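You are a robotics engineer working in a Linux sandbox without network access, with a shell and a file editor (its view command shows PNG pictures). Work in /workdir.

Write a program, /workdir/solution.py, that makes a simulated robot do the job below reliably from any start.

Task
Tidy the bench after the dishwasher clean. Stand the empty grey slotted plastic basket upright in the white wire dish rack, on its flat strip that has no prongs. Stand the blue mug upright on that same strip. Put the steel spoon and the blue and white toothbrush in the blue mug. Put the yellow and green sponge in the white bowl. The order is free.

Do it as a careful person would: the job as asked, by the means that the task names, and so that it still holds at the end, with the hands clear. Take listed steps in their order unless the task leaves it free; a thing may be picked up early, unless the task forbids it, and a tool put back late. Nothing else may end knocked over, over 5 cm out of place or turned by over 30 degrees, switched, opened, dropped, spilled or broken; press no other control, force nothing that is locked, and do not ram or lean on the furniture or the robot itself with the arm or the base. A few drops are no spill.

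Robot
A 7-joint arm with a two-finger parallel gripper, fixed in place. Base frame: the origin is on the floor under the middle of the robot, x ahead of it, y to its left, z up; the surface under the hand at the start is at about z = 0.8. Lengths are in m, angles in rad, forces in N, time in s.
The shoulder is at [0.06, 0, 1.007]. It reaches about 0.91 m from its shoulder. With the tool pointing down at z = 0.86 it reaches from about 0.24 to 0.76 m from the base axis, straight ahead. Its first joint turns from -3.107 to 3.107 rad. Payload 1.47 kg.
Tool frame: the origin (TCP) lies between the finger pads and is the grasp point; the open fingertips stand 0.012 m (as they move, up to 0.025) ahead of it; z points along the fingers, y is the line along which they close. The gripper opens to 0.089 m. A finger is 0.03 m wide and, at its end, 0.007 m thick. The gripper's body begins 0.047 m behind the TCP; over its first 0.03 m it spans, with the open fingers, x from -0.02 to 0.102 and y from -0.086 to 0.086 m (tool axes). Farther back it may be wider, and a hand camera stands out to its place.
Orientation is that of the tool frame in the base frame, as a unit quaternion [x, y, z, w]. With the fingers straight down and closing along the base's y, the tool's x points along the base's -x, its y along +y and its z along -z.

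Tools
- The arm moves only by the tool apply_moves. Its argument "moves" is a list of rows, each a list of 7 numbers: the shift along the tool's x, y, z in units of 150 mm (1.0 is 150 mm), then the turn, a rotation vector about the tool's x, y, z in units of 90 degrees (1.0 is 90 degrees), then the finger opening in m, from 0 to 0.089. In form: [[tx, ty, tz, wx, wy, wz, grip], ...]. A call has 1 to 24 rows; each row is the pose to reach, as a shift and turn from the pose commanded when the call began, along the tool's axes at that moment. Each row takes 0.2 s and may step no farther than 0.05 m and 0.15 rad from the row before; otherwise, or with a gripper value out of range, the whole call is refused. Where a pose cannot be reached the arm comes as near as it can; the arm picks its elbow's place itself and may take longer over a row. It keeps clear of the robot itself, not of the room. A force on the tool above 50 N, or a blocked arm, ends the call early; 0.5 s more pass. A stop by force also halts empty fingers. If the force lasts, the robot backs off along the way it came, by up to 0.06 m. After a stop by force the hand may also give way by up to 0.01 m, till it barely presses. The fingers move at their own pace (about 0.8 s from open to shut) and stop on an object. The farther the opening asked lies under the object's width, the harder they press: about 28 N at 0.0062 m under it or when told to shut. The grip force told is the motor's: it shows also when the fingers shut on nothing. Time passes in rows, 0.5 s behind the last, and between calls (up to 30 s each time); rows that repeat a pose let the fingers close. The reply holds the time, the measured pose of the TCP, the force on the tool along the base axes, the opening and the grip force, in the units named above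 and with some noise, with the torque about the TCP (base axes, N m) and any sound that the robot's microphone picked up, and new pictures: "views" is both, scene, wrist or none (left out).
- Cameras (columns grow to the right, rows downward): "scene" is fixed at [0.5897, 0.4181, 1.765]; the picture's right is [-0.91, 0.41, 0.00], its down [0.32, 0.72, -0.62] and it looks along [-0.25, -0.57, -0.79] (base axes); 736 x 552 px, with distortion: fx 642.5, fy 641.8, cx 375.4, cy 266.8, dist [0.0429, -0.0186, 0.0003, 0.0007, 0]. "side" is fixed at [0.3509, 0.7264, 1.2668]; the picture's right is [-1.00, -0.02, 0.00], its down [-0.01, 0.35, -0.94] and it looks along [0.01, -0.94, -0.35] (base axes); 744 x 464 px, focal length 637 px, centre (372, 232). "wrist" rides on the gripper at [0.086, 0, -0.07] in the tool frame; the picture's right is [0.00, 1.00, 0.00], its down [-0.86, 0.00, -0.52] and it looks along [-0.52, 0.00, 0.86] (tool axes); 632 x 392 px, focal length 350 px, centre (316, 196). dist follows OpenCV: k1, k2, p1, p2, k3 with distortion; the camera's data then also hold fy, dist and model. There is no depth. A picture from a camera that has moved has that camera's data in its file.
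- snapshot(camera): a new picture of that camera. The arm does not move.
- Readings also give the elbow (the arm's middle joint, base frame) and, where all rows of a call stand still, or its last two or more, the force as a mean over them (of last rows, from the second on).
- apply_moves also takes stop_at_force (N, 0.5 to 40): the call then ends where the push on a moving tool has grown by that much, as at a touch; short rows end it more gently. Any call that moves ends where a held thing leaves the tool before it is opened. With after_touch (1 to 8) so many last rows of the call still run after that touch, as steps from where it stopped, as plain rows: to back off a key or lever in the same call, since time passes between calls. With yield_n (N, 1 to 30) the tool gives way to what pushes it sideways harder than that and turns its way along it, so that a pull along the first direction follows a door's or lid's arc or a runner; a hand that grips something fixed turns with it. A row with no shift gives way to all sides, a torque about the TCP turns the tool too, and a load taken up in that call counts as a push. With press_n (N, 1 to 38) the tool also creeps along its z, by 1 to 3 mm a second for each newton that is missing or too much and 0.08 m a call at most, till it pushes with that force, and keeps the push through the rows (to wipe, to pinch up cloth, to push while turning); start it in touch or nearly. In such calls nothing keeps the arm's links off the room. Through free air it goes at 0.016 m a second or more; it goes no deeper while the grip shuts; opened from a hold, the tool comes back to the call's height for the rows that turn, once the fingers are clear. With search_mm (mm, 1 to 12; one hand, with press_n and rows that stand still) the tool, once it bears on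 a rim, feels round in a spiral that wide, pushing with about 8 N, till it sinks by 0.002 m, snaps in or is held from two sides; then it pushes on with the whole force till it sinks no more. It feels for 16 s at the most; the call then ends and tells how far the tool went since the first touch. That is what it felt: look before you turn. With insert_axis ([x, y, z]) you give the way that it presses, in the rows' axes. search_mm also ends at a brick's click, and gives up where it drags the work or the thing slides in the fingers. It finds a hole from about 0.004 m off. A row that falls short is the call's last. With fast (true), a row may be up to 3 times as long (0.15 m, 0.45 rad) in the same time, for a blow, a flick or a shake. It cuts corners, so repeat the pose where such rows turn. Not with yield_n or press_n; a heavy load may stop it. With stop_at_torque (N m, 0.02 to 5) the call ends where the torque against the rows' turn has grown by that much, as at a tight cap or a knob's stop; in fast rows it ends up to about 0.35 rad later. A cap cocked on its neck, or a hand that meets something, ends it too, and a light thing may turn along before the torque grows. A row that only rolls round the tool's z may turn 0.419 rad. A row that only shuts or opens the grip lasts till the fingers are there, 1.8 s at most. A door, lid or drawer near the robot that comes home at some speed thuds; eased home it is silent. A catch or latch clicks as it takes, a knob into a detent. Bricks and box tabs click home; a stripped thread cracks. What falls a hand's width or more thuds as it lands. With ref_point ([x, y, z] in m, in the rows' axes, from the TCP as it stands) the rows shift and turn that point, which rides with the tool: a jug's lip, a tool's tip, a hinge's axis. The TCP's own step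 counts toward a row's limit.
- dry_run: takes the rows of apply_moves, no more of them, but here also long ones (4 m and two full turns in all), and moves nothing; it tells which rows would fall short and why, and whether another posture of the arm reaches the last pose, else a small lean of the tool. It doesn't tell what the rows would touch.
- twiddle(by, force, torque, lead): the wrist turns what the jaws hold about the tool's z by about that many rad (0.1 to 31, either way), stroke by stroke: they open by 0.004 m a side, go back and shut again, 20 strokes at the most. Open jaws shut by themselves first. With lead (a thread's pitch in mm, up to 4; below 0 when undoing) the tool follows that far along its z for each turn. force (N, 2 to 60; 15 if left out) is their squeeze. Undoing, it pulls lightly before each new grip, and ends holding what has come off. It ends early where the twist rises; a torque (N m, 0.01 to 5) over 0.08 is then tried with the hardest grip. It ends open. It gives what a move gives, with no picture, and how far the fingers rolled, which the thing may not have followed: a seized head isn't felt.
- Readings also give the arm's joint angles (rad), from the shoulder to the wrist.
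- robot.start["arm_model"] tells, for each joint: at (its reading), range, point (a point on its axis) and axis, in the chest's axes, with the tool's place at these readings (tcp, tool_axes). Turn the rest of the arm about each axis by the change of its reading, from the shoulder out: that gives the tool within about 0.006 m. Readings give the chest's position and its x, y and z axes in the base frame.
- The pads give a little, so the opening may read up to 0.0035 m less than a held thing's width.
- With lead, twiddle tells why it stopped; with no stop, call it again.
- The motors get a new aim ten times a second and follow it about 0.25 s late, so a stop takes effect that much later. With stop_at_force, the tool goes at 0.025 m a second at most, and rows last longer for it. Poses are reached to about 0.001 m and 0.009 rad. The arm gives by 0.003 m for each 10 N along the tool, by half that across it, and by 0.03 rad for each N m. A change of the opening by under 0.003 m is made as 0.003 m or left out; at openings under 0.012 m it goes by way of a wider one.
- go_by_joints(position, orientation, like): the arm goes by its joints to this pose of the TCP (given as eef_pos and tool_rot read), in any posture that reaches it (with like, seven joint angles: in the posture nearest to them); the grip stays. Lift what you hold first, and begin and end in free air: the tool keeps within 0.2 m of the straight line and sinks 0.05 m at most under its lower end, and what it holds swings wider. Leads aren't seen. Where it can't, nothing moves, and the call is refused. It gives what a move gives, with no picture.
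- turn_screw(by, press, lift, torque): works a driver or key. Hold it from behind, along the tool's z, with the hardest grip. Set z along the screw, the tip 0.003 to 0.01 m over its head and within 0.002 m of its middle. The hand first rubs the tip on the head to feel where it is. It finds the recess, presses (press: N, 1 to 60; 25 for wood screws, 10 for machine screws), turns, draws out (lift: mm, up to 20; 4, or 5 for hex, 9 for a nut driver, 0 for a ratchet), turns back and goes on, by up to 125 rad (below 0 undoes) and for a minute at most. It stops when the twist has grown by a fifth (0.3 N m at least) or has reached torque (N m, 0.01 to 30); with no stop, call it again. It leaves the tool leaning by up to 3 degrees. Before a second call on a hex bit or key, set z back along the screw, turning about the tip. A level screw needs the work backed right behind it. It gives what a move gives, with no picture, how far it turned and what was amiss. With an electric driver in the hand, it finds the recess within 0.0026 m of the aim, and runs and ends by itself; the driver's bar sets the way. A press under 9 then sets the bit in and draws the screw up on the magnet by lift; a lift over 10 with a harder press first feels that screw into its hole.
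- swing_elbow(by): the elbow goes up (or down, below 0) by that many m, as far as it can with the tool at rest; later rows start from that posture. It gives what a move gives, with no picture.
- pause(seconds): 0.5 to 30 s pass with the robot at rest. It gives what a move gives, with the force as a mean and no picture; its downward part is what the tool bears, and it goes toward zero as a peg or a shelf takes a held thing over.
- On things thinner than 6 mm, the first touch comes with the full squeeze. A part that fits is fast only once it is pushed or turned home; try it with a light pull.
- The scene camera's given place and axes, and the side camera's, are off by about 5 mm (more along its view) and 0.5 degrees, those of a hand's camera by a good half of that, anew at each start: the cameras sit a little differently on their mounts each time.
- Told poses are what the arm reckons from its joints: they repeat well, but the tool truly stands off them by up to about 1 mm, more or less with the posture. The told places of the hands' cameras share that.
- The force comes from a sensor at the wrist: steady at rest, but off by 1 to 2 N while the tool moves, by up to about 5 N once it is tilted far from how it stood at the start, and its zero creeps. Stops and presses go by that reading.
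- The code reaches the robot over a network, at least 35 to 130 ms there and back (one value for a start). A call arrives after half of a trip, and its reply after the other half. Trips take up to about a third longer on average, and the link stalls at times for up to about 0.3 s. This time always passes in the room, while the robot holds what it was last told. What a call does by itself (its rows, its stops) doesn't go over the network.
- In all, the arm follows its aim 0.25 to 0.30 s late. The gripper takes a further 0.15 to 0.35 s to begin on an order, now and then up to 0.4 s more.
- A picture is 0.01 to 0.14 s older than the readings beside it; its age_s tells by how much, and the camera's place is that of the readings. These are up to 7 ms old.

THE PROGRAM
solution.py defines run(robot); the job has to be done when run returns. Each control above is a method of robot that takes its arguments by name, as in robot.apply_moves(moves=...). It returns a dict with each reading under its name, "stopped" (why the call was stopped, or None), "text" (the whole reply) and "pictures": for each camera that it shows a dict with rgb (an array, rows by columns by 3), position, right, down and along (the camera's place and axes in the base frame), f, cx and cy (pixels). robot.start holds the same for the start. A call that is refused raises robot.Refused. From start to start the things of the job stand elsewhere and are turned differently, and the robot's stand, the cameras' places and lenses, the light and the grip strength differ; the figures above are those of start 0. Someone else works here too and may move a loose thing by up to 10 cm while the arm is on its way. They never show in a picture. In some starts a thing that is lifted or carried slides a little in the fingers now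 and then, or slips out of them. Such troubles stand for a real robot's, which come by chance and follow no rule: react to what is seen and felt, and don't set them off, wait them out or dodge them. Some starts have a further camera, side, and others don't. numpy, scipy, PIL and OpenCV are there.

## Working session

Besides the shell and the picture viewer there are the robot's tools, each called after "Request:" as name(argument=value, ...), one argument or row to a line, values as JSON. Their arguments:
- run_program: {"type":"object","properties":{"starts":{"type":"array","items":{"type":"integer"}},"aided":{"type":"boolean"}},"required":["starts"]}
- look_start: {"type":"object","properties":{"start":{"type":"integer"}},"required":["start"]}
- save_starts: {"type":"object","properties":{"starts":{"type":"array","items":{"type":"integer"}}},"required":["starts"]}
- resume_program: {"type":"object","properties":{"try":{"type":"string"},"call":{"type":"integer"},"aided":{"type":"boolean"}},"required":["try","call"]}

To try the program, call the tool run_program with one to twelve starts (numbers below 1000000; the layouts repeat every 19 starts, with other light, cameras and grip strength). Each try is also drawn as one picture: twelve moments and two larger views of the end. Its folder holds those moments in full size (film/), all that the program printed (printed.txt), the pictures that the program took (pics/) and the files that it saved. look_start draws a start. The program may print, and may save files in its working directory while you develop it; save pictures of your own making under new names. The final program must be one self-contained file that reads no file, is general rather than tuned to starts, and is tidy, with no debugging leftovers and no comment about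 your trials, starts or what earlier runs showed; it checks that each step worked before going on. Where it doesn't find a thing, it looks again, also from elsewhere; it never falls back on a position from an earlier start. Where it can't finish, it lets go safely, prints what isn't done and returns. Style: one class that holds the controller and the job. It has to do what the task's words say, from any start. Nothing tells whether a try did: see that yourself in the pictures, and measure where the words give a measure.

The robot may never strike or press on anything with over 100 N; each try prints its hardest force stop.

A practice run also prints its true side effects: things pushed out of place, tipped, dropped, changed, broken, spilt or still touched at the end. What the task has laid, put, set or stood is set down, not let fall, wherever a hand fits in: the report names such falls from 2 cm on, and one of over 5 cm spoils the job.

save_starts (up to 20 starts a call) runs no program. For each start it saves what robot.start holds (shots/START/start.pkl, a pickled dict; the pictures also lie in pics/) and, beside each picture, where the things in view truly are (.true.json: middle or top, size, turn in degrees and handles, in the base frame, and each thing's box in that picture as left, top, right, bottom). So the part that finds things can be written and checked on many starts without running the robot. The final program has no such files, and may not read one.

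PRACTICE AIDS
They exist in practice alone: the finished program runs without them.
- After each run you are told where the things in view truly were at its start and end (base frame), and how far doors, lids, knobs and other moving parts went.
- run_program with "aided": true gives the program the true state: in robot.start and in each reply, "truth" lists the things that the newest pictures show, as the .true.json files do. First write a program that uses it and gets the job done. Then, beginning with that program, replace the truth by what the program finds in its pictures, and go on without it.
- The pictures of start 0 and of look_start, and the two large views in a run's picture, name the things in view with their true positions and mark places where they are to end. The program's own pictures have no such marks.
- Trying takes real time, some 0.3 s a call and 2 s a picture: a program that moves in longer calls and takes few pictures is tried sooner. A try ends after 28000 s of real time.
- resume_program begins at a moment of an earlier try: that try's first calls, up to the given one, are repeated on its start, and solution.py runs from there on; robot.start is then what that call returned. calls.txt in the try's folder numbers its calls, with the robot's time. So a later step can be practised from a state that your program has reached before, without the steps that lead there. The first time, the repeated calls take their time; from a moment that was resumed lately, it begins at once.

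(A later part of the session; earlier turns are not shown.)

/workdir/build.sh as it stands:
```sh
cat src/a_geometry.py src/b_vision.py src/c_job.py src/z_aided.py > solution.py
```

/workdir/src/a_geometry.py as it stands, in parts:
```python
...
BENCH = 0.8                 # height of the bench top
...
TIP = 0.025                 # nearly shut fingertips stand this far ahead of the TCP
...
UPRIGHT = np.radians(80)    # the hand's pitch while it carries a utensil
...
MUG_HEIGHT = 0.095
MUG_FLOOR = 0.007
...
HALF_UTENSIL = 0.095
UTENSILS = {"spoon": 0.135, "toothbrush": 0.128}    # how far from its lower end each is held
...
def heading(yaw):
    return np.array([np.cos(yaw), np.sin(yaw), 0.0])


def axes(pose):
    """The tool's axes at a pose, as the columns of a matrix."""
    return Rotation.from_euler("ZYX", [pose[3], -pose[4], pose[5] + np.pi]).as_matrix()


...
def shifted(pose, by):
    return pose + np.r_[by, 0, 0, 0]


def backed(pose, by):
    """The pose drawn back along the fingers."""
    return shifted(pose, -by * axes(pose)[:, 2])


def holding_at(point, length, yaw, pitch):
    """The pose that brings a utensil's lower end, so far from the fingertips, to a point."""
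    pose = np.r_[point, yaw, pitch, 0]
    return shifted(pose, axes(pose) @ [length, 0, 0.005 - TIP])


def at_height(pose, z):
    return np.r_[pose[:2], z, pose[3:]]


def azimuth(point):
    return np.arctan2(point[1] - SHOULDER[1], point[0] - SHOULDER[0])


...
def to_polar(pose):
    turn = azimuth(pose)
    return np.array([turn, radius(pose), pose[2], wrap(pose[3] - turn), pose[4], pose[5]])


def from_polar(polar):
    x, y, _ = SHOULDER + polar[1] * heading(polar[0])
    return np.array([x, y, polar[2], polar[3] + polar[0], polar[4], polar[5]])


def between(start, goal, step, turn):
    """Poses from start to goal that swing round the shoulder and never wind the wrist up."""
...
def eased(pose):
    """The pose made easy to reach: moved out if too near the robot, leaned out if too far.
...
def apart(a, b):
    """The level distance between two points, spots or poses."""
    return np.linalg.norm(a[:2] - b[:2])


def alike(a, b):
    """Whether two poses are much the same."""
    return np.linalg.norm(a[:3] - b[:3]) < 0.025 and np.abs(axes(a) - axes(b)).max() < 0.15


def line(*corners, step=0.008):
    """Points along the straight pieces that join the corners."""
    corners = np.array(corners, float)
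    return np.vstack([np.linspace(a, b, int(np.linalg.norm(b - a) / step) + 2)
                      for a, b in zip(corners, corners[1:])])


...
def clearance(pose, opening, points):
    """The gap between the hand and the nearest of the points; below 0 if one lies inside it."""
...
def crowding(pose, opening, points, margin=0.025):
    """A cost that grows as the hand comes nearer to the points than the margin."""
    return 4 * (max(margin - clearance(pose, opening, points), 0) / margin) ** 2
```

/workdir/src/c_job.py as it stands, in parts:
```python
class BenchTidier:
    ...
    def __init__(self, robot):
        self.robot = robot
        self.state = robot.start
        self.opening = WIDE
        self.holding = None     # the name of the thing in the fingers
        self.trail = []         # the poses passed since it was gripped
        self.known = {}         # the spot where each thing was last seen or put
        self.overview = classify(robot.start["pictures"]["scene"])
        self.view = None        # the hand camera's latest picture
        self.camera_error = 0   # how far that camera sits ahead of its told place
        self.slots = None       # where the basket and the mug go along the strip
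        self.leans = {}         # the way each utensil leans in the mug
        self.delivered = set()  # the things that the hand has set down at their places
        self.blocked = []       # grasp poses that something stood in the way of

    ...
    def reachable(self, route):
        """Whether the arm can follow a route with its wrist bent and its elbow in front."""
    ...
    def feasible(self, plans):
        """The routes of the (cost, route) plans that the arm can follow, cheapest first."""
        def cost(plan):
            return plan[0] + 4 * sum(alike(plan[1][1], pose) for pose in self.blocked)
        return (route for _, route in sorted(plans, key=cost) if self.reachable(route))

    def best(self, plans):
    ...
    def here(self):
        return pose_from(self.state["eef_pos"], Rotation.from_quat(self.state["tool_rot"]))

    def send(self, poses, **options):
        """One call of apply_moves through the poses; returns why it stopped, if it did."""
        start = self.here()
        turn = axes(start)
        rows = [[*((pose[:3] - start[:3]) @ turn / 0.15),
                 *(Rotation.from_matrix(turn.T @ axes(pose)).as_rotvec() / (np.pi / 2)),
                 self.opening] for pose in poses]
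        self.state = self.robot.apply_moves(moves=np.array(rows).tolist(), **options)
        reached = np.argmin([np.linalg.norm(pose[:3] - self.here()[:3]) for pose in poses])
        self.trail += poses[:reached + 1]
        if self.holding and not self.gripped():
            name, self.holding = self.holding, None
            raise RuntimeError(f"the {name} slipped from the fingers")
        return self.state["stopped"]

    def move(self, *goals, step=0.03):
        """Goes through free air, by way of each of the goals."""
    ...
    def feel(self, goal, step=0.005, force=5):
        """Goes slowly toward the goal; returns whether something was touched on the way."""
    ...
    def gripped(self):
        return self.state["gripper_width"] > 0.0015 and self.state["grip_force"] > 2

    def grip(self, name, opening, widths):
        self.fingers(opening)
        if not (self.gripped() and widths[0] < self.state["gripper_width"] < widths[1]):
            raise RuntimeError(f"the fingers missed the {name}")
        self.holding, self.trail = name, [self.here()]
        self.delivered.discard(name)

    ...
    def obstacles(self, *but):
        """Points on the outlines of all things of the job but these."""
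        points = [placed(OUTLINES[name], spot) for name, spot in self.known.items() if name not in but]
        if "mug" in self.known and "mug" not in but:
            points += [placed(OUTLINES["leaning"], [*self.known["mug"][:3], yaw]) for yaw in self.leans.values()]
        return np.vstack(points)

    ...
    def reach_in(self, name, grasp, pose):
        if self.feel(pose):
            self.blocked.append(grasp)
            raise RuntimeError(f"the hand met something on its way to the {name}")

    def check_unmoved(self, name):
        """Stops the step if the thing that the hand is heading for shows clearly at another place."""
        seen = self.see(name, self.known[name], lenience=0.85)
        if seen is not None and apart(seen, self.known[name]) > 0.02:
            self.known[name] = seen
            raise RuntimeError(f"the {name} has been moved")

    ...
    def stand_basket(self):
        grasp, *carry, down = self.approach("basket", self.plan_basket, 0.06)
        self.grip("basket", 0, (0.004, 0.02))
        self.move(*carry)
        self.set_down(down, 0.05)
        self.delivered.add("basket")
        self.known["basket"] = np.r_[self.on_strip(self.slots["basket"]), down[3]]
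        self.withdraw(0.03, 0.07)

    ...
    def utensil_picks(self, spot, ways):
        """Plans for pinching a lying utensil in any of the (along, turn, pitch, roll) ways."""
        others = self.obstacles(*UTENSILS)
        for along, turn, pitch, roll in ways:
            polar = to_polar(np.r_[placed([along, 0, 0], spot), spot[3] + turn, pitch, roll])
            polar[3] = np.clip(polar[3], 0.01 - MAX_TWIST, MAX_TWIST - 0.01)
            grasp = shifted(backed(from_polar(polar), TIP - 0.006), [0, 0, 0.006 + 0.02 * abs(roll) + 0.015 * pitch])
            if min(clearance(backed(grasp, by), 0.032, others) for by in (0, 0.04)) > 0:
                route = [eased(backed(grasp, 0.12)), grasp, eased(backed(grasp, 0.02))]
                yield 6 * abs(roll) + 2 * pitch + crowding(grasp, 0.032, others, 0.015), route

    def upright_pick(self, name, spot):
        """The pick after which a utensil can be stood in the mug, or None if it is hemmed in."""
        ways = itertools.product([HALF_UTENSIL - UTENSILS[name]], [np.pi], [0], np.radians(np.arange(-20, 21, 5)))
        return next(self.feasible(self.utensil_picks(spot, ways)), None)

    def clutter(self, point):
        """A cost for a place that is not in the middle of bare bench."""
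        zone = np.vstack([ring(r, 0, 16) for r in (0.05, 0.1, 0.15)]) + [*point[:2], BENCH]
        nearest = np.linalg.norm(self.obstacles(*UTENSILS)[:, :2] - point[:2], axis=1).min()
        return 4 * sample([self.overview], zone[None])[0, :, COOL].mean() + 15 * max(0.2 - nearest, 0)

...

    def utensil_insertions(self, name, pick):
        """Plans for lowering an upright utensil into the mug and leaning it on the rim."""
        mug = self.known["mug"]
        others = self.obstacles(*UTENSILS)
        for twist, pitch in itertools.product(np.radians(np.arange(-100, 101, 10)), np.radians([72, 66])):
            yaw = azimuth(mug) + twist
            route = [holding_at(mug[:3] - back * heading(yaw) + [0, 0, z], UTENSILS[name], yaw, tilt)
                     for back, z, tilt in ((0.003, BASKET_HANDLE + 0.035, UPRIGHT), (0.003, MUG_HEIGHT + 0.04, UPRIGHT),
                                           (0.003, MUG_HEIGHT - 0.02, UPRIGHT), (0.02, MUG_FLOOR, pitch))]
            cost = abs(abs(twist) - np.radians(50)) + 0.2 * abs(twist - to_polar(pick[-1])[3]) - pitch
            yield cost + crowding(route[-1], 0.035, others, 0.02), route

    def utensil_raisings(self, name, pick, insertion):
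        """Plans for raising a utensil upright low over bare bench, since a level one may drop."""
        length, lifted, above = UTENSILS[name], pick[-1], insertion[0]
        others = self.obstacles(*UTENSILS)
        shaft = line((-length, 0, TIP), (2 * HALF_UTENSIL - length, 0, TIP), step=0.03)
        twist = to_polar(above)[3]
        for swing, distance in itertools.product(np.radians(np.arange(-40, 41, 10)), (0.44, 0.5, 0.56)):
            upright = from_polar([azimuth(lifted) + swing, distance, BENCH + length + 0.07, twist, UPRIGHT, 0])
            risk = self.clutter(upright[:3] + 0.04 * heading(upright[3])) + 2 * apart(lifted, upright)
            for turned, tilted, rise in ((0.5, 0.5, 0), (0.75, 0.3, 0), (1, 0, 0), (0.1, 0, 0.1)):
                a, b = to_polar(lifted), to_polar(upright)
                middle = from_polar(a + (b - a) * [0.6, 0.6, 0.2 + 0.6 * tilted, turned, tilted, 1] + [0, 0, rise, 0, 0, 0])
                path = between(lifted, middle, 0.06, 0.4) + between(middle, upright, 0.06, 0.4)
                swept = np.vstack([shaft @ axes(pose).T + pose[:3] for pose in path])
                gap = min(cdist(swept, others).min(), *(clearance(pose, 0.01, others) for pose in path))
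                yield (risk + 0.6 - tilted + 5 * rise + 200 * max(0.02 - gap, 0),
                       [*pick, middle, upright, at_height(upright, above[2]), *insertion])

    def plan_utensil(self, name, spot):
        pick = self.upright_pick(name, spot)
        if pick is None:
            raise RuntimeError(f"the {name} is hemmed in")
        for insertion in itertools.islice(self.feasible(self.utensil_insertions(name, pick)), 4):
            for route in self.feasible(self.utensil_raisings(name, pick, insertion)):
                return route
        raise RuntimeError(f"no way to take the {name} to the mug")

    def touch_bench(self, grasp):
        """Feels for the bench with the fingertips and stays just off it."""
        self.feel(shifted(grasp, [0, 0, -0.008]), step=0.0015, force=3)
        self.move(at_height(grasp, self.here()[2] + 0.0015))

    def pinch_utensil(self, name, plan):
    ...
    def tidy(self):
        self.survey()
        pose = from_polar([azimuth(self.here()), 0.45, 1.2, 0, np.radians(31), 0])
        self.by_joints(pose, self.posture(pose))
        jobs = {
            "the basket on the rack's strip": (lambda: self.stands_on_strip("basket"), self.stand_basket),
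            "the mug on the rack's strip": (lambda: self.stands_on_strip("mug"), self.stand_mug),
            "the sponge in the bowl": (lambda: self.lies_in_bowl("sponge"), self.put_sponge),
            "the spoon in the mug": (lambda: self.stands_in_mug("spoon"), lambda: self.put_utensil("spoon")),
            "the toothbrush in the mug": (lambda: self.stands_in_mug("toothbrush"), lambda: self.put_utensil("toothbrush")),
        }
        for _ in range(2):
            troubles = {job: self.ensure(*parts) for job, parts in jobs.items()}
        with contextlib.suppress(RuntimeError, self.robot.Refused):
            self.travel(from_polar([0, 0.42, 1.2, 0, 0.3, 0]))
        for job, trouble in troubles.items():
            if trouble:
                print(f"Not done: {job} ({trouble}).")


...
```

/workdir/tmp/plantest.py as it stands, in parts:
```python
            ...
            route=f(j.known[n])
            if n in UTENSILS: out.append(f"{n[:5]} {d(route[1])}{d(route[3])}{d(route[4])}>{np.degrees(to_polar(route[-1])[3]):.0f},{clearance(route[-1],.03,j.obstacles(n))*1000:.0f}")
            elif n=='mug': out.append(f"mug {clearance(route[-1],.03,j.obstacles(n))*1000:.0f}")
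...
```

View /workdir/tmp/a.jpg

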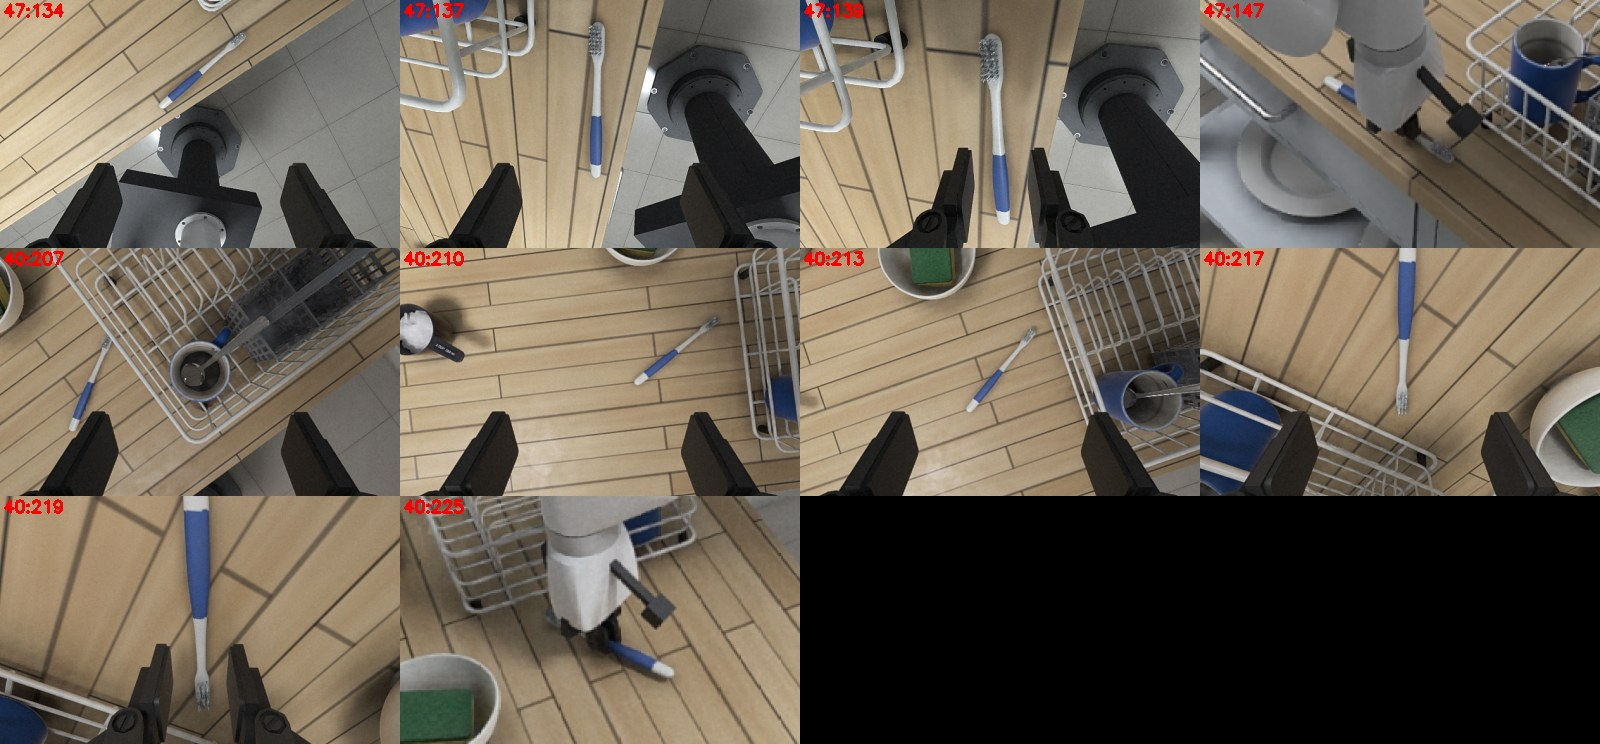

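```bash
cd /workdir && python3 - <<'E'
p='src/c_job.py'; s=open(p).read()
def rep(a,b):
    global s
    assert s.count(a)==1,(a,s.count(a))
    s=s.replace(a,b)
rep('''        def cost(plan):
            return plan[0] + 4 * sum(alike(plan[1][1], pose) for pose in self.blocked)
        return (route for _, route in sorted(plans, key=cost) if self.reachable(route))
''','''        for _, route in sorted(plans, key=lambda plan: plan[0]):
            if not any(alike(route[1], grasp) for grasp in self.failed) and self.reachable(route):
                yield route
''')
rep('''        self.blocked = []       # grasp poses that something stood in the way of''','''        self.failed = []        # grasp poses that met something or caught nothing''')
rep('''            self.blocked.append(grasp)''','''            self.failed.append(grasp)''')
rep('''        if self.holding and not self.gripped():''','''        if self.holding and (not self.gripped() or "left the tool" in (self.state["stopped"] or "")):''')
rep('''        return self.state["gripper_width"] > 0.0015 and self.state["grip_force"] > 2
''','''        return self.state["gripper_width"] > self.opening + 0.001
''')
rep('''widths[1]):
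            raise''','''widths[1]):
            self.failed.append(self.here())
            raise''')
rep('''            if min(clearance(backed(grasp, by), 0.032, others) for by in (0, 0.04)) > 0:
                route = [eased(backed(grasp, 0.12)), grasp, eased(backed(grasp, 0.02))]
                yield 6 * abs(roll) + 2 * pitch + crowding(grasp, 0.032, others, 0.015), route
''','''            if min(clearance(backed(grasp, by), 0.032, others) for by in (0, 0.04)) > 0.003:
                cost = 8 * abs(roll) + 2 * pitch + 5 * abs(along - 0.025) + crowding(grasp, 0.032, others, 0.015)
                yield cost, [eased(backed(grasp, 0.12)), grasp, eased(backed(grasp, 0.02))]
''')
rep('''np.radians(np.arange(-20, 21, 5)))''','''np.radians([0, -4, 4]))''')
rep('''        self.feel(shifted(grasp, [0, 0, -0.008]), step=0.0015, force=3)
        self.move(at_height(grasp, self.here()[2] + 0.0015))
''','''        self.feel(shifted(grasp, [0, 0, -0.008]), step=0.0015, force=3)
''')
rep('''        """Feels for the bench with the fingertips and stays just off it."""''','''        """Feels for the bench with the fingertips, so that they reach as low as they can."""''')
rep('''        self.move(*carry)
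        self.check_unmoved("mug")
''','''        self.move(*carry)
''')
a=s.index('    def utensil_insertions'); b=s.index('    def touch_bench')
s=s[:a]+'''    def utensil_insertions(self, name, pick):
        """Plans for lowering an upright utensil into the mug and leaning it on the rim."""
        mug = self.known["mug"]
        others = self.obstacles(*UTENSILS)
        for twist, pitch in itertools.product(np.radians(np.arange(-100, 101, 10)), np.radians([72, 66])):
            yaw = azimuth(mug) + twist
            route = [holding_at(mug[:3] - back * heading(yaw) + [0, 0, z], UTENSILS[name], yaw, tilt)
                     for back, z, tilt in ((0.003, MUG_HEIGHT + 0.04, UPRIGHT), (0.003, MUG_HEIGHT - 0.02, UPRIGHT),
                                           (0.02, MUG_FLOOR, pitch))]
            cost = abs(abs(twist) - np.radians(50)) + 0.2 * abs(twist - to_polar(pick[-1])[3]) - pitch
            yield cost + crowding(route[-1], 0.035, others, 0.02), route

    def gap(self, name, route):
        """How near the hand and the utensil in it come to anything along a route."""
        others = self.obstacles(*UTENSILS)
        shaft = line((-UTENSILS[name], 0, TIP), (2 * HALF_UTENSIL - UTENSILS[name], 0, TIP), step=0.02)
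        path = [pose for start, goal in zip(route, route[1:]) for pose in between(start, goal, 0.04, 0.4)]
        swept = np.vstack([shaft @ axes(pose).T + pose[:3] for pose in path])
        return min(cdist(swept, others).min(), *(clearance(pose, 0.01, others) for pose in path))

    def utensil_raisings(self, name, pick, over):
        """Plans for raising a utensil upright low over bare bench, since a level one may drop."""
        lifted = pick[-1]
        for swing, distance in itertools.product(np.radians(np.arange(-40, 41, 10)), (0.44, 0.5, 0.56)):
            upright = from_polar([azimuth(lifted) + swing, distance, BENCH + UTENSILS[name] + 0.07,
                                  to_polar(over)[3], UPRIGHT, 0])
            risk = self.clutter(upright[:3] + 0.04 * heading(upright[3])) + 2 * apart(lifted, upright)
            for turned, tilted, rise in ((0.5, 0.5, 0), (0.75, 0.3, 0), (1, 0, 0), (0.1, 0, 0.1)):
                a, b = to_polar(lifted), to_polar(upright)
                share = [0.6, 0.6, 0.2 + 0.6 * tilted, turned, tilted, 1]
                middle = shifted(from_polar(a + (b - a) * share), [0, 0, rise])
                gap = self.gap(name, [lifted, middle, upright])
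                yield risk + 0.6 - tilted + 5 * rise + 200 * max(0.02 - gap, 0), [*pick, middle, upright]

    def utensil_crossings(self, name, upright, over):
        """Plans for taking an upright utensil to just over the mug, no higher than it has to go."""
        a, b = to_polar(upright), to_polar(over)
        for rise, share in itertools.product((0, 0.08), (0, 0.3, 0.6)):
            route = [upright, at_height(from_polar(a + (b - a) * share), over[2] + rise),
                     shifted(over, [0, 0, rise]), over]
            yield 10 * rise - share + 200 * max(0.03 - self.gap(name, route), 0), route

    def plan_utensil(self, name, spot):
        pick = self.upright_pick(name, spot)
        if pick is None:
            raise RuntimeError(f"the {name} is hemmed in")
        for over, *inside in itertools.islice(self.feasible(self.utensil_insertions(name, pick)), 4):
            for *raising, upright in itertools.islice(self.feasible(self.utensil_raisings(name, pick, over)), 6):
                for crossing in self.feasible(self.utensil_crossings(name, upright, over)):
                    return raising + crossing + inside
        raise RuntimeError(f"no way to take the {name} to the mug")

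'''+s[b:]
rep('''        for _ in range(2):
            troubles''','''        for _ in range(2):
            self.failed = []
            troubles''')
open(p,'w').write(s)
E
sed -i 's|out.append(f"{n\[:5\]} {d(route\[1\])}{d(route\[3\])}{d(route\[4\])}>|out.append(f"{n[:5]} {d(route[4])}{d(route[5])} gap {j.gap(n,route[4:8])*1000:.0f}>|' tmp/plantest.py; sh build.sh; python3 tmp/plantest.py | cut -c1-260
```

```text
0 mug 20 spoon (-4 0.44 1.01 -50 80 0)(-32 0.51 1.10 -50 80 0) gap 37>-50,17 tooth (-4 0.44 1.00 -50 80 0)(-32 0.51 1.09 -50 80 0) gap 37>-50,17 3.1s
1 mug 20 spoon (55 0.50 1.01 -50 80 0)(25 0.56 1.10 -50 80 0) gap 36>-50,26 tooth (55 0.50 1.00 -50 80 0)(25 0.56 1.09 -50 80 0) gap 36>-50,20 3.3s
2 mug 19 spoon (48 0.50 1.01 -50 80 0)(24 0.59 1.10 -50 80 0) gap 36>-50,26 tooth (50 0.56 1.00 -50 80 0)(25 0.61 1.09 -50 80 0) gap 36>-50,20 3.5s
3 mug 20 spoon (51 0.44 1.01 -50 80 0)(26 0.52 1.10 -50 80 0) gap 36>-50,25 tooth (62 0.50 1.00 -50 80 0)(30 0.54 1.09 -50 80 0) gap 36>-50,20 3.3s
4 mug 20 spoon (-13 0.44 1.01 -40 80 0)(-39 0.56 1.10 -40 80 0) gap 37>-40,22 tooth (5 0.50 1.00 -40 80 0)(-32 0.58 1.09 -40 80 0) gap 37>-40,20 3.5s
5 mug 20 spoon (-9 0.44 1.01 -40 80 0)(-36 0.53 1.10 -40 80 0) gap 36>-40,25 tooth (4 0.56 1.00 -40 80 0)(-31 0.58 1.09 -40 80 0) gap 38>-40,20 3.2s
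6 mug 20 spoon (55 0.56 1.01 -50 80 0)(25 0.59 1.10 -50 80 0) gap 37>-50,26 tooth (53 0.56 1.00 -50 80 0)(24 0.59 1.09 -50 80 0) gap 36>-50,20 3.3s
7 mug 20 spoon (52 0.44 1.01 -50 80 0)(22 0.52 1.10 -50 80 0) gap 37>-50,26 tooth (55 0.44 1.00 -50 80 0)(23 0.52 1.09 -50 80 0) gap 36>-50,20 3.3s
8 mug 20 spoon (-4 0.44 1.01 -50 80 0)(-32 0.51 1.10 -50 80 0) gap 37>-50,17 tooth (6 0.56 1.00 -50 80 0)(-28 0.55 1.09 -50 80 0) gap 37>-50,17 3.6s
9 mug 19 spoon (61 0.50 1.01 -50 80 0)(30 0.54 1.10 -50 80 0) gap 36>-50,25 tooth (50 0.44 1.00 -50 80 0)(26 0.52 1.09 -50 80 0) gap 36>-50,20 3.1s
10 mug 20 spoon (30 0.44 1.01 -50 80 0)(13 0.56 1.10 -50 80 0) gap 37>-50,26 tooth (60 0.50 1.00 -50 80 0)(25 0.58 1.09 -50 80 0) gap 36>-50,20 4.0s
11 mug 20 spoon (50 0.56 1.01 -50 80 0)(21 0.61 1.10 -50 80 0) gap 37>-50,26 tooth (61 0.56 1.00 -50 80 0)(25 0.61 1.09 -50 80 0) gap 36>-50,20 3.5s
12 mug 19 spoon (-10 0.44 1.01 -40 80 0)(-36 0.53 1.10 -40 80 0) gap 36>-40,25 tooth (6 0.56 1.00 -40 80 0)(-30 0.58 1.09 -40 80 0) gap 37>-40,20 3.1s
13 mug 20 spoon (44 0.44 1.01 -50 80 0)(25 0.54 1.10 -50 80 0) gap 37>-50,22 tooth (62 0.56 1.00 -50 80 0)(32 0.59 1.09 -50 80 0) gap 36>-50,20 3.2s
14 mug 19 spoon (41 0.44 1.01 -50 80 0)(14 0.56 1.10 -50 80 0) gap 36>-50,19 tooth (41 0.44 1.00 -50 80 0)(14 0.56 1.09 -50 80 0) gap 36>-50,19 3.4s
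15 mug 30 spoon (35 0.44 1.01 40 80 0)(13 0.47 1.10 40 80 0) gap 31>40,17 tooth (37 0.50 1.00 40 80 0)(14 0.51 1.09 40 80 0) gap 34>40,17 3.5s
16 mug 20 spoon (-4 0.44 1.01 -50 80 0)(-32 0.51 1.10 -50 80 0) gap 37>-50,17 tooth (6 0.50 1.00 -50 80 0)(-28 0.53 1.09 -50 80 0) gap 38>-50,17 3.0s
17 mug 20 spoon (2 0.44 1.01 -50 80 0)(-28 0.48 1.10 -50 80 0) gap 37>-50,21 tooth (9 0.50 1.00 -50 80 0)(-25 0.51 1.09 -50 80 0) gap 38>-50,20 3.1s
18 mug 19 spoon (-9 0.44 1.01 -40 80 0)(-36 0.53 1.10 -40 80 0) gap 36>-40,25 tooth (6 0.50 1.00 -40 80 0)(-30 0.55 1.09 -40 80 0) gap 39>-40,20 3.3s
```

Request:
run_program(
  starts=[40,47,16,37,49,50,51,52,53,54,55,56],
  aided=true,
)

```text
start 40: the program ran to its end; ended at 317 s after 180 calls; force stops 0; side effects: none; picture: runs/011_start40/film.png
truly, at the start (base frame, m): cutlery basket middle [0.623, 0.337, 0.891], turned -50.0 degrees; drainer top [0.797, -0.009, 0.824], turned -45.0 degrees; used mug middle [0.281, 0.442, 0.847], turned -5.0 degrees; spoon middle [0.555, 0.179, 0.809], turned 41.0 degrees; toothbrush middle [0.451, 0.204, 0.808], turned 71.0 degrees; sponge middle [0.578, 0.451, 0.816]; used cereal bowl middle [0.763, 0.467, 0.834], turned -45.0 degrees
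truly, at the end (base frame, m): cutlery basket middle [0.825, -0.037, 0.915], turned -135.0 degrees; drainer top [0.797, -0.009, 0.824], turned -45.0 degrees; used mug middle [0.714, 0.086, 0.871], turned -19.0 degrees; spoon middle [0.709, 0.068, 0.907], turned 124.0 degrees; toothbrush middle [0.707, 0.087, 0.918], turned -39.0 degrees; sponge middle [0.767, 0.468, 0.841]; used cereal bowl middle [0.763, 0.467, 0.834], turned -44.0 degrees
truly, parts that move: spray bottle trigger turns from 0 (shut) to 20 (open) degrees: -0 at the start, -0 to -0 on the way, -0 at the end; left bench drawer slides from 0 (shut) to 420 (open) mm: 0 at the start, 0 to 0 on the way, 0 at the end; kitchen scale tare button slides from 0 (shut) to 2 (open) mm: -0 at the start, -0 to -0 on the way, -0 at the end; right bench drawer slides from 0 (shut) to 420 (open) mm: 0 at the start, 0 to 0 on the way, 0 at the end

start 47: the program ran to its end; ended at 308 s after 179 calls; force stops 0; side effects: none; picture: runs/011_start47/film.png
truly, at the start (base frame, m): cutlery basket middle [0.552, 0.337, 0.891], turned -50.0 degrees; drainer top [0.726, -0.009, 0.824], turned -45.0 degrees; used mug middle [0.307, 0.248, 0.847], turned 67.0 degrees; spoon middle [0.484, 0.179, 0.809], turned 41.0 degrees; toothbrush middle [0.396, 0.087, 0.808], turned -41.0 degrees; sponge middle [0.439, 0.487, 0.816]; used cereal bowl middle [0.665, 0.508, 0.834], turned 137.0 degrees; measuring cup middle [0.33, 0.623, 0.828], turned -80.0 degrees
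truly, at the end (base frame, m): cutlery basket middle [0.756, -0.042, 0.915], turned -135.0 degrees; used mug middle [0.633, 0.099, 0.871], turned -9.0 degrees; spoon middle [0.621, 0.075, 0.907], turned 108.0 degrees; toothbrush middle [0.638, 0.097, 0.915], turned -42.0 degrees; sponge middle [0.664, 0.507, 0.841]; used cereal bowl middle [0.665, 0.508, 0.834], turned 137.0 degrees
truly, parts that move: kitchen scale tare button slides from 0 (shut) to 2 (open) mm: -0 at the start, -0 to -0 on the way, -0 at the end; spray bottle trigger turns from 0 (shut) to 20 (open) degrees: -0 at the start, -0 to -0 on the way, -0 at the end; left bench drawer slides from 0 (shut) to 420 (open) mm: 0 at the start, 0 to 0 on the way, 0 at the end; right bench drawer slides from 0 (shut) to 420 (open) mm: 0 at the start, 0 to 0 on the way, 0 at the end

start 16: the program ran to its end; ended at 298 s after 169 calls; force stops 0; side effects: none; picture: runs/011_start16/film.png
truly, at the start (base frame, m): cutlery basket middle [0.529, -0.202, 0.891], turned -95.0 degrees; drainer top [0.407, -0.57, 0.824], turned -90.0 degrees; used mug middle [0.368, -0.001, 0.847], turned -108.0 degrees; spoon middle [0.369, -0.266, 0.809], turned -4.0 degrees; toothbrush middle [0.259, -0.094, 0.808], turned -108.0 degrees; sponge middle [0.741, 0.001, 0.816]; used cereal bowl middle [0.72, -0.21, 0.834], turned -90.0 degrees
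truly, at the end (base frame, m): cutlery basket middle [0.406, -0.611, 0.915], turned 180.0 degrees; drainer top [0.407, -0.57, 0.824], turned -90.0 degrees; used mug middle [0.415, -0.447, 0.871], turned -67.0 degrees; spoon middle [0.409, -0.458, 0.907], turned 85.0 degrees; toothbrush middle [0.412, -0.442, 0.918], turned -90.0 degrees; sponge middle [0.715, -0.208, 0.842]; used cereal bowl middle [0.72, -0.21, 0.834], turned -90.0 degrees; measuring cup middle [0.574, 0.157, 0.828], turned -125.0 degrees; lid middle [0.87, -0.1, 1.027], turned -90.0 degrees
truly, parts that move: kitchen scale tare button slides from 0 (shut) to 2 (open) mm: -0 at the start, -0 to -0 on the way, -0 at the end; spray bottle trigger turns from 0 (shut) to 20 (open) degrees: -0 at the start, -0 to -0 on the way, -0 at the end; left bench drawer slides from 0 (shut) to 420 (open) mm: 0 at the start, 0 to 0 on the way, 0 at the end; right bench drawer slides from 0 (shut) to 420 (open) mm: 0 at the start, 0 to 0 on the way, 0 at the end

start 37: the program ran to its end; ended at 382 s after 225 calls; force stops 0; side effects: none; picture: runs/011_start37/film.png
truly, at the start (base frame, m): cutlery basket middle [0.529, -0.252, 0.891], turned -95.0 degrees; drainer top [0.407, -0.62, 0.824], turned -90.0 degrees; used mug middle [0.352, 0.038, 0.847], turned 55.0 degrees; spoon middle [0.369, -0.316, 0.809], turned -4.0 degrees; toothbrush middle [0.288, -0.123, 0.808], turned 14.0 degrees; sponge middle [0.581, -0.067, 0.816]; used cereal bowl middle [0.72, -0.26, 0.834], turned -90.0 degrees; dish rack middle [0.49, -0.62, 0.863], turned -90.0 degrees
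truly, at the end (base frame, m): cutlery basket middle [0.406, -0.66, 0.915], turned -179.0 degrees; drainer top [0.407, -0.62, 0.824], turned -90.0 degrees; used mug middle [0.418, -0.483, 0.871], turned -61.0 degrees; spoon middle [0.394, -0.489, 0.907], turned 60.0 degrees; toothbrush middle [0.425, -0.486, 0.915], turned -87.0 degrees; sponge middle [0.718, -0.259, 0.841]; used cereal bowl middle [0.72, -0.26, 0.834], turned -90.0 degrees; measuring cup middle [0.604, 0.116, 0.828], turned -99.0 degrees
truly, parts that move: kitchen scale tare button slides from 0 (shut) to 2 (open) mm: -0 at the start, -0 to -0 on the way, -0 at the end; spray bottle trigger turns from 0 (shut) to 20 (open) degrees: -0 at the start, -0 to -0 on the way, -0 at the end; left bench drawer slides from 0 (shut) to 420 (open) mm: 0 at the start, 0 to 0 on the way, 0 at the end; right bench drawer slides from 0 (shut) to 420 (open) mm: 0 at the start, 0 to 0 on the way, 0 at the end

start 49: the program ran to its end; ended at 294 s after 172 calls; force stops 0; side effects: none; picture: runs/011_start49/film.png
truly, at the start (base frame, m): cutlery basket middle [0.623, 0.266, 0.891], turned -50.0 degrees; drainer top [0.797, -0.08, 0.824], turned -45.0 degrees; used mug middle [0.404, 0.147, 0.847], turned -136.0 degrees; spoon middle [0.555, 0.108, 0.809], turned 41.0 degrees; toothbrush middle [0.404, 0.371, 0.808], turned 133.0 degrees; sponge middle [0.603, 0.465, 0.816]; used cereal bowl middle [0.764, 0.396, 0.834], turned -45.0 degrees
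truly, at the end (base frame, m): cutlery basket middle [0.826, -0.11, 0.915], turned -135.0 degrees; drainer top [0.797, -0.08, 0.824], turned -45.0 degrees; used mug middle [0.715, 0.009, 0.871], turned -30.0 degrees; spoon middle [0.716, -0.004, 0.907], turned 126.0 degrees; toothbrush middle [0.711, 0.012, 0.918], turned -44.0 degrees; sponge middle [0.757, 0.39, 0.842]; used cereal bowl middle [0.763, 0.395, 0.834], turned -44.0 degrees
truly, parts that move: spray bottle trigger turns from 0 (shut) to 20 (open) degrees: -0 at the start, -0 to -0 on the way, -0 at the end; left bench drawer slides from 0 (shut) to 420 (open) mm: 0 at the start, 0 to 0 on the way, 0 at the end; right bench drawer slides from 0 (shut) to 420 (open) mm: 0 at the start, 0 to 0 on the way, 0 at the end; kitchen scale tare button slides from 0 (shut) to 2 (open) mm: -0 at the start, -0 to -0 on the way, -0 at the end

start 50: the program ran to its end; ended at 292 s after 164 calls; force stops 0; side effects: none; picture: runs/011_start50/film.png
truly, at the start (base frame, m): cutlery basket middle [0.542, -0.259, 0.9], turned -89.0 degrees; drainer top [0.407, -0.62, 0.824], turned -90.0 degrees; used mug middle [0.419, -0.084, 0.847], turned 22.0 degrees; spoon middle [0.37, -0.318, 0.809], turned 0.0 degrees; toothbrush middle [0.369, -0.231, 0.809], turned 1.0 degrees; sponge middle [0.662, -0.063, 0.816]; used cereal bowl middle [0.72, -0.26, 0.834], turned -90.0 degrees; measuring cup middle [0.574, 0.107, 0.828], turned -125.0 degrees
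truly, at the end (base frame, m): cutlery basket middle [0.41, -0.659, 0.915], turned 180.0 degrees; drainer top [0.407, -0.62, 0.824], turned -90.0 degrees; used mug middle [0.421, -0.487, 0.871], turned -54.0 degrees; spoon middle [0.392, -0.493, 0.907], turned 57.0 degrees; toothbrush middle [0.421, -0.493, 0.915], turned -90.0 degrees; sponge middle [0.72, -0.258, 0.841]; used cereal bowl middle [0.72, -0.26, 0.834], turned -90.0 degrees; measuring cup middle [0.574, 0.107, 0.828], turned -125.0 degrees
truly, parts that move: kitchen scale tare button slides from 0 (shut) to 2 (open) mm: -0 at the start, -0 to -0 on the way, -0 at the end; spray bottle trigger turns from 0 (shut) to 20 (open) degrees: -0 at the start, -0 to -0 on the way, -0 at the end; left bench drawer slides from 0 (shut) to 420 (open) mm: 0 at the start, 0 to 0 on the way, 0 at the end; right bench drawer slides from 0 (shut) to 420 (open) mm: 0 at the start, 0 to 0 on the way, 0 at the end

start 51: the program ran to its end; ended at 299 s after 166 calls; force stops 0; side effects: none; picture: runs/011_start51/film.png
truly, at the start (base frame, m): cutlery basket middle [0.588, 0.373, 0.891], turned -50.0 degrees; drainer top [0.761, 0.026, 0.824], turned -45.0 degrees; used mug middle [0.404, 0.409, 0.847], turned 4.0 degrees; spoon middle [0.52, 0.215, 0.809], turned 41.0 degrees; toothbrush middle [0.336, 0.296, 0.808], turned -47.0 degrees; sponge middle [0.542, 0.533, 0.816]; used cereal bowl middle [0.728, 0.502, 0.834], turned -45.0 degrees
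truly, at the end (base frame, m): cutlery basket middle [0.791, -0.004, 0.915], turned -135.0 degrees; drainer top [0.761, 0.026, 0.824], turned -45.0 degrees; used mug middle [0.664, 0.133, 0.871], turned -29.0 degrees; spoon middle [0.655, 0.116, 0.909], turned 109.0 degrees; toothbrush middle [0.652, 0.138, 0.919], turned -34.0 degrees; sponge middle [0.73, 0.504, 0.841]; used cereal bowl middle [0.726, 0.503, 0.834], turned -45.0 degrees
truly, parts that move: kitchen scale tare button slides from 0 (shut) to 2 (open) mm: -0 at the start, -0 to -0 on the way, -0 at the end; spray bottle trigger turns from 0 (shut) to 20 (open) degrees: -0 at the start, -0 to -0 on the way, -0 at the end; left bench drawer slides from 0 (shut) to 420 (open) mm: 0 at the start, 0 to 0 on the way, 0 at the end; right bench drawer slides from 0 (shut) to 420 (open) mm: 0 at the start, 0 to 0 on the way, 0 at the end

start 52: the program ran to its end; ended at 391 s after 244 calls; force stops 0; side effects: cutlery basket tipped; picture: runs/011_start52/film.png
truly, at the start (base frame, m): cutlery basket middle [0.623, 0.196, 0.891], turned -50.0 degrees; drainer top [0.797, -0.151, 0.824], turned -45.0 degrees; used mug middle [0.442, 0.294, 0.847], turned 77.0 degrees; spoon middle [0.555, 0.038, 0.809], turned 41.0 degrees; toothbrush middle [0.438, 0.133, 0.808], turned 45.0 degrees; sponge middle [0.642, 0.465, 0.816]; used cereal bowl middle [0.764, 0.325, 0.834], turned -45.0 degrees; measuring cup middle [0.401, 0.481, 0.828], turned -80.0 degrees
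truly, at the end (base frame, m): cutlery basket middle [0.678, 0.127, 0.889], turned -54.0 degrees; drainer top [0.797, -0.151, 0.824], turned -45.0 degrees; used mug middle [0.718, -0.052, 0.871], turned -5.0 degrees; spoon middle [0.716, -0.073, 0.907], turned 123.0 degrees; toothbrush middle [0.724, -0.048, 0.915], turned -30.0 degrees; sponge middle [0.759, 0.324, 0.841]; used cereal bowl middle [0.764, 0.325, 0.834], turned -45.0 degrees
truly, parts that move: spray bottle trigger turns from 0 (shut) to 20 (open) degrees: -0 at the start, -0 to -0 on the way, -0 at the end; left bench drawer slides from 0 (shut) to 420 (open) mm: 0 at the start, 0 to 0 on the way, 0 at the end; kitchen scale tare button slides from 0 (shut) to 2 (open) mm: -0 at the start, -0 to -0 on the way, -0 at the end; right bench drawer slides from 0 (shut) to 420 (open) mm: 0 at the start, 0 to 0 on the way, 0 at the end

start 53: the program ran to its end; ended at 586 s after 326 calls; force stops 0; side effects: none; picture: runs/011_start53/film.png
truly, at the start (base frame, m): cutlery basket middle [0.579, 0.148, 0.891], turned -95.0 degrees; drainer top [0.47, -0.228, 0.824], turned -86.0 degrees; used mug middle [0.435, 0.449, 0.847], turned 96.0 degrees; spoon middle [0.419, 0.084, 0.809], turned -4.0 degrees; toothbrush middle [0.29, 0.211, 0.808], turned -86.0 degrees; sponge middle [0.556, 0.332, 0.816]; used cereal bowl middle [0.77, 0.14, 0.834], turned -90.0 degrees
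truly, at the end (base frame, m): cutlery basket middle [0.469, -0.167, 0.915], turned -176.0 degrees; drainer top [0.47, -0.228, 0.824], turned -86.0 degrees; used mug middle [0.491, -0.333, 0.871], turned 59.0 degrees; spoon middle [0.508, -0.349, 0.907], turned 173.0 degrees; toothbrush middle [0.492, -0.354, 0.921], turned -4.0 degrees; sponge middle [0.769, 0.142, 0.841]; used cereal bowl middle [0.77, 0.14, 0.834], turned -90.0 degrees; dish rack middle [0.553, -0.222, 0.863], turned -86.0 degrees
truly, parts that move: kitchen scale tare button slides from 0 (shut) to 2 (open) mm: -0 at the start, -0 to -0 on the way, -0 at the end; spray bottle trigger turns from 0 (shut) to 20 (open) degrees: -0 at the start, -0 to -0 on the way, -0 at the end; left bench drawer slides from 0 (shut) to 420 (open) mm: 0 at the start, 0 to 0 on the way, 0 at the end; right bench drawer slides from 0 (shut) to 420 (open) mm: 0 at the start, 0 to 0 on the way, 0 at the end; detergent flap release slides from 0 (shut) to 3 (open) mm: -0 at the start, -0 to -0 on the way, -0 at the end

start 54: the program ran to its end; ended at 338 s after 190 calls; force stops 0; side effects: none; picture: runs/011_start54/film.png
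truly, at the start (base frame, m): cutlery basket middle [0.529, -0.202, 0.891], turned -95.0 degrees; drainer top [0.407, -0.57, 0.824], turned -90.0 degrees; used mug middle [0.368, -0.001, 0.847], turned -108.0 degrees; spoon middle [0.369, -0.266, 0.809], turned -4.0 degrees; toothbrush middle [0.259, -0.094, 0.808], turned -108.0 degrees; sponge middle [0.741, 0.001, 0.816]; used cereal bowl middle [0.72, -0.21, 0.834], turned -90.0 degrees
truly, at the end (base frame, m): cutlery basket middle [0.404, -0.615, 0.915], turned 180.0 degrees; drainer top [0.407, -0.57, 0.824], turned -90.0 degrees; used mug middle [0.414, -0.443, 0.871], turned -64.0 degrees; spoon middle [0.397, -0.453, 0.907], turned 75.0 degrees; toothbrush middle [0.404, -0.438, 0.919], turned -101.0 degrees; sponge middle [0.72, -0.21, 0.84]; used cereal bowl middle [0.72, -0.21, 0.834], turned -90.0 degrees; measuring cup middle [0.574, 0.157, 0.828], turned -125.0 degrees; lid middle [0.87, -0.1, 1.027], turned -90.0 degrees
truly, parts that move: kitchen scale tare button slides from 0 (shut) to 2 (open) mm: -0 at the start, -0 to -0 on the way, -0 at the end; spray bottle trigger turns from 0 (shut) to 20 (open) degrees: -0 at the start, -0 to -0 on the way, -0 at the end; left bench drawer slides from 0 (shut) to 420 (open) mm: 0 at the start, 0 to 0 on the way, 0 at the end

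start 55: the program ran to its end; ended at 287 s after 165 calls; force stops 0; side effects: none; picture: runs/011_start55/film.png
truly, at the start (base frame, m): cutlery basket middle [0.529, -0.152, 0.891], turned -95.0 degrees; drainer top [0.407, -0.52, 0.824], turned -90.0 degrees; used mug middle [0.296, -0.049, 0.847], turned -98.0 degrees; spoon middle [0.369, -0.216, 0.809], turned -4.0 degrees; toothbrush middle [0.296, -0.154, 0.808], turned -9.0 degrees; sponge middle [0.628, 0.037, 0.816]; used cereal bowl middle [0.72, -0.16, 0.834], turned -90.0 degrees
truly, at the end (base frame, m): cutlery basket middle [0.406, -0.56, 0.915], turned 180.0 degrees; drainer top [0.407, -0.52, 0.824], turned -90.0 degrees; used mug middle [0.415, -0.389, 0.871], turned -64.0 degrees; spoon middle [0.391, -0.394, 0.908], turned 64.0 degrees; toothbrush middle [0.407, -0.381, 0.92], turned -94.0 degrees; sponge middle [0.72, -0.158, 0.841]; used cereal bowl middle [0.72, -0.16, 0.834], turned -90.0 degrees; lid middle [0.87, -0.05, 1.027], turned -90.0 degrees; mug middle [0.83, -0.1, 1.427], turned -140.0 degrees
truly, parts that move: kitchen scale tare button slides from 0 (shut) to 2 (open) mm: -0 at the start, -0 to -0 on the way, -0 at the end; spray bottle trigger turns from 0 (shut) to 20 (open) degrees: -0 at the start, -0 to -0 on the way, -0 at the end; left bench drawer slides from 0 (shut) to 420 (open) mm: 0 at the start, 0 to 0 on the way, 0 at the end; right bench drawer slides from 0 (shut) to 420 (open) mm: 0 at the start, 0 to 0 on the way, 0 at the end

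start 56: the program ran to its end; ended at 460 s after 260 calls; force stops 0; side effects: none; picture: runs/011_start56/film.png
truly, at the start (base frame, m): cutlery basket middle [0.529, -0.252, 0.891], turned -95.0 degrees; drainer top [0.407, -0.62, 0.824], turned -90.0 degrees; used mug middle [0.352, 0.038, 0.847], turned 55.0 degrees; spoon middle [0.369, -0.316, 0.809], turned -4.0 degrees; toothbrush middle [0.288, -0.123, 0.808], turned 14.0 degrees; sponge middle [0.581, -0.067, 0.816]; used cereal bowl middle [0.72, -0.26, 0.834], turned -90.0 degrees
truly, at the end (base frame, m): cutlery basket middle [0.408, -0.662, 0.915], turned -180.0 degrees; drainer top [0.407, -0.62, 0.824], turned -90.0 degrees; used mug middle [0.418, -0.49, 0.871], turned -54.0 degrees; spoon middle [0.405, -0.504, 0.916], turned 87.0 degrees; toothbrush middle [0.409, -0.481, 0.919], turned -94.0 degrees; sponge middle [0.717, -0.258, 0.841]; used cereal bowl middle [0.72, -0.26, 0.834], turned -90.0 degrees; measuring cup middle [0.574, 0.107, 0.828], turned -125.0 degrees
truly, parts that move: kitchen scale tare button slides from 0 (shut) to 2 (open) mm: -0 at the start, -0 to -0 on the way, -0 at the end; spray bottle trigger turns from 0 (shut) to 20 (open) degrees: -0 at the start, -0 to -0 on the way, -0 at the end; left bench drawer slides from 0 (shut) to 420 (open) mm: 0 at the start, 0 to 0 on the way, 0 at the end; right bench drawer slides from 0 (shut) to 420 (open) mm: 0 at the start, 0 to 0 on the way, 0 at the end
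```

```bash
cd /workdir && cat > tmp/rep.sh <<'E'
python3 tmp/report.py "runs/$1_*"; python3 tmp/inhand.py "runs/$1_*" | cut -c1-200 | grep -v -E "^   (spoon|basket) \[[0-9]+\] \+[0-9]+s \[[^]]*\] w(3|10) ?$" | grep -v -E "^   sponge \[[0-9]+\] \+[0-9]+s \[[^]]* 4\.\] w4" | sed 's/runs.*start/#/' | tr -d '\n' | tr -s ' ' | sed 's/#/\n/g' | grep '[a-z]'
E
sh tmp/rep.sh 011; grep -h "grip [st][po]o[ot]" runs/011_*/debug.txt | awk '{print $4,$5}' | sort | uniq -c | tr '\n' ' '
```

```text
011_start16 t=298  b(41,-1,t0) m(-140,1,t0) s(29,z0.907) t(13,z0.918) sp(5) F4
011_start37 t=382  b(40,-1,t0) m(-154,2,t0) s(27,z0.907) t(25,z0.915) sp(2) F4
      [15 t=36] the basket slipped from the fingers [ 0.41 -0.64  1.06 -1.59  0.49  0.04]
      [167 t=291] the toothbrush slipped from the fingers [ 0.39 -0.1   0.85 -0.17 -0.01  0.01]
011_start40 t=317  b(40,-0,t0) m(-143,0,t0) s(27,z0.907) t(12,z0.918) sp(4) F5
011_start47 t=308  b(45,-2,t0) m(-157,-1,t0) s(28,z0.907) t(24,z0.915) sp(1) F4
011_start49 t=294  b(42,-1,t0) m(-139,0,t0) s(28,z0.907) t(14,z0.918) sp(8) F4
011_start50 t=292  b(39,3,t0) m(-148,3,t0) s(28,z0.907) t(24,z0.915) sp(2) F3
011_start51 t=299  b(42,0,t0) m(-163,2,t0) s(27,z0.909) t(6,z0.919) sp(4) F4
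011_start52 t=391  b(-281,112,t55) m(-140,2,t0) s(28,z0.907) t(25,z0.915) sp(5) F3
      [8 t=22] no way within the arm's reach [0.6  0.19 1.1  0.33 0.54 0.01]
      [18 t=36] no way within the arm's reach [0.58 0.19 1.1  0.34 0.54 0.01]
      [28 t=50] no way within the arm's reach [0.59 0.18 1.1  0.34 0.54 0.01]
      [38 t=66] no way within the arm's reach [0.59 0.18 1.1  0.34 0.54 0.  ]
      [48 t=81] no way within the arm's reach [0.59 0.18 1.1  0.34 0.54 0.  ]
      [174 t=301] no way within the arm's reach [ 0.61  0.16  1.1   0.28  0.55 -0.01]
      [184 t=315] no way within the arm's reach [ 0.63  0.13  1.1   0.23  0.54 -0.  ]
      [194 t=328] no way within the arm's reach [0.63 0.13 1.1  0.22 0.55 0.01]
      [204 t=341] no way within the arm's reach [0.64 0.13 1.1  0.22 0.54 0.  ]
      [214 t=354] no way within the arm's reach [0.64 0.13 1.1  0.21 0.54 0.01]
      Not done: the basket on the rack's strip (no way within the arm's reach).
011_start53 t=586  b(-61,3,t0) m(122,3,t0) s(27,z0.907) t(12,z0.921) sp(2) F4
      [124 t=225] the spoon slipped from the fingers [0.55 0.01 1.09 0.9  1.4  0.  ]
      [200 t=372] the toothbrush slipped from the fingers [0.36 0.3  0.88 1.48 0.09 0.01]
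      [224 t=414] the toothbrush slipped from the fingers [0.54 0.09 1.06 0.85 1.39 0.03]
011_start54 t=338  b(45,-3,t0) m(-144,-1,t0) s(28,z0.907) t(12,z0.919) sp(0) F3
      [128 t=246] the fingers missed the toothbrush [ 0.25 -0.12  0.82 -1.92  0.    0.  ]
011_start55 t=287  b(40,-1,t0) m(-148,-0,t0) s(27,z0.908) t(9,z0.920) sp(2) F4
011_start56 t=460  b(42,1,t0) m(-145,-0,t0) s(29,z0.916) t(7,z0.919) sp(4) F4
      [101 t=188] the spoon slipped from the fingers [ 0.4  -0.25  0.89 -2.54  0.36  0.  ]
      [124 t=226] the spoon slipped from the fingers [ 0.44 -0.17  0.91 -2.14  0.53  0.01]
      [146 t=265] the spoon slipped from the fingers [ 0.52 -0.2   1.06 -1.1   1.4   0.  ]
      [170 t=307] the spoon slipped from the fingers [ 0.46 -0.15  0.83  1.38 -0.    0.  ]
16 basket [15] +6s [-6. 4. 4.] w10 [17] +9s [ 2. -5. 0.] w10
37 basket SLIP [15] +6s z=1.06 None toothbrush SLIP [167] +1s z=0.85 None
40 basket [15] +6s [-3. 4. 2.] w10 [17] +9s [-1. -3. 4.] w10 toothbrush [145] +17s [-1. 1. -4.] w10
50 basket [16] +6s [-5. 4. 2.] w10 [19] +10s [ 6. -5. 3.] w10 mug [42] +5s [-0. 0. 7.] w8
53 mug [57] +5s [-1. -2. 18.] w7 spoon SLIP [124] +7s z=1.10 thud toothbrush SLIP [200] +5s z=0.88 None toothbrush SLIP [224] +6s z=1.06 thud
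54 toothbrush [151] +6s [-37. -1. 20.] w10 [152] +8s [ -2. -1. -18.] w10 [155] +15s [ 1. 1. -4.] w10
55 mug [44] +12s [0. 1. 5.] w7 
56 mug [44] +6s [ 0. -0. 5.] w7 spoon SLIP [101] +2s z=0.89 None spoon SLIP [124] +3s z=0.91 None spoon SLIP [146] +6s z=1.06 thud spoon SLIP [170] +6s z=0.83 None
      1 spoon 0.0067       1 spoon 0.0069       1 spoon 0.0107       8 spoon 0.0108       3 spoon 0.0109       2 spoon 0.0111       1 spoon 0.0112       1 spoon 0.0115       1 toothbrush 0.0       1 toothbrush 0.0076       4 toothbrush 0.0096       3 toothbrush 0.0099       2 toothbrush 0.01       1 toothbrush 0.0101       1 toothbrush 0.0103       2 toothbrush 0.0105       2 toothbrush 0.0108 
```

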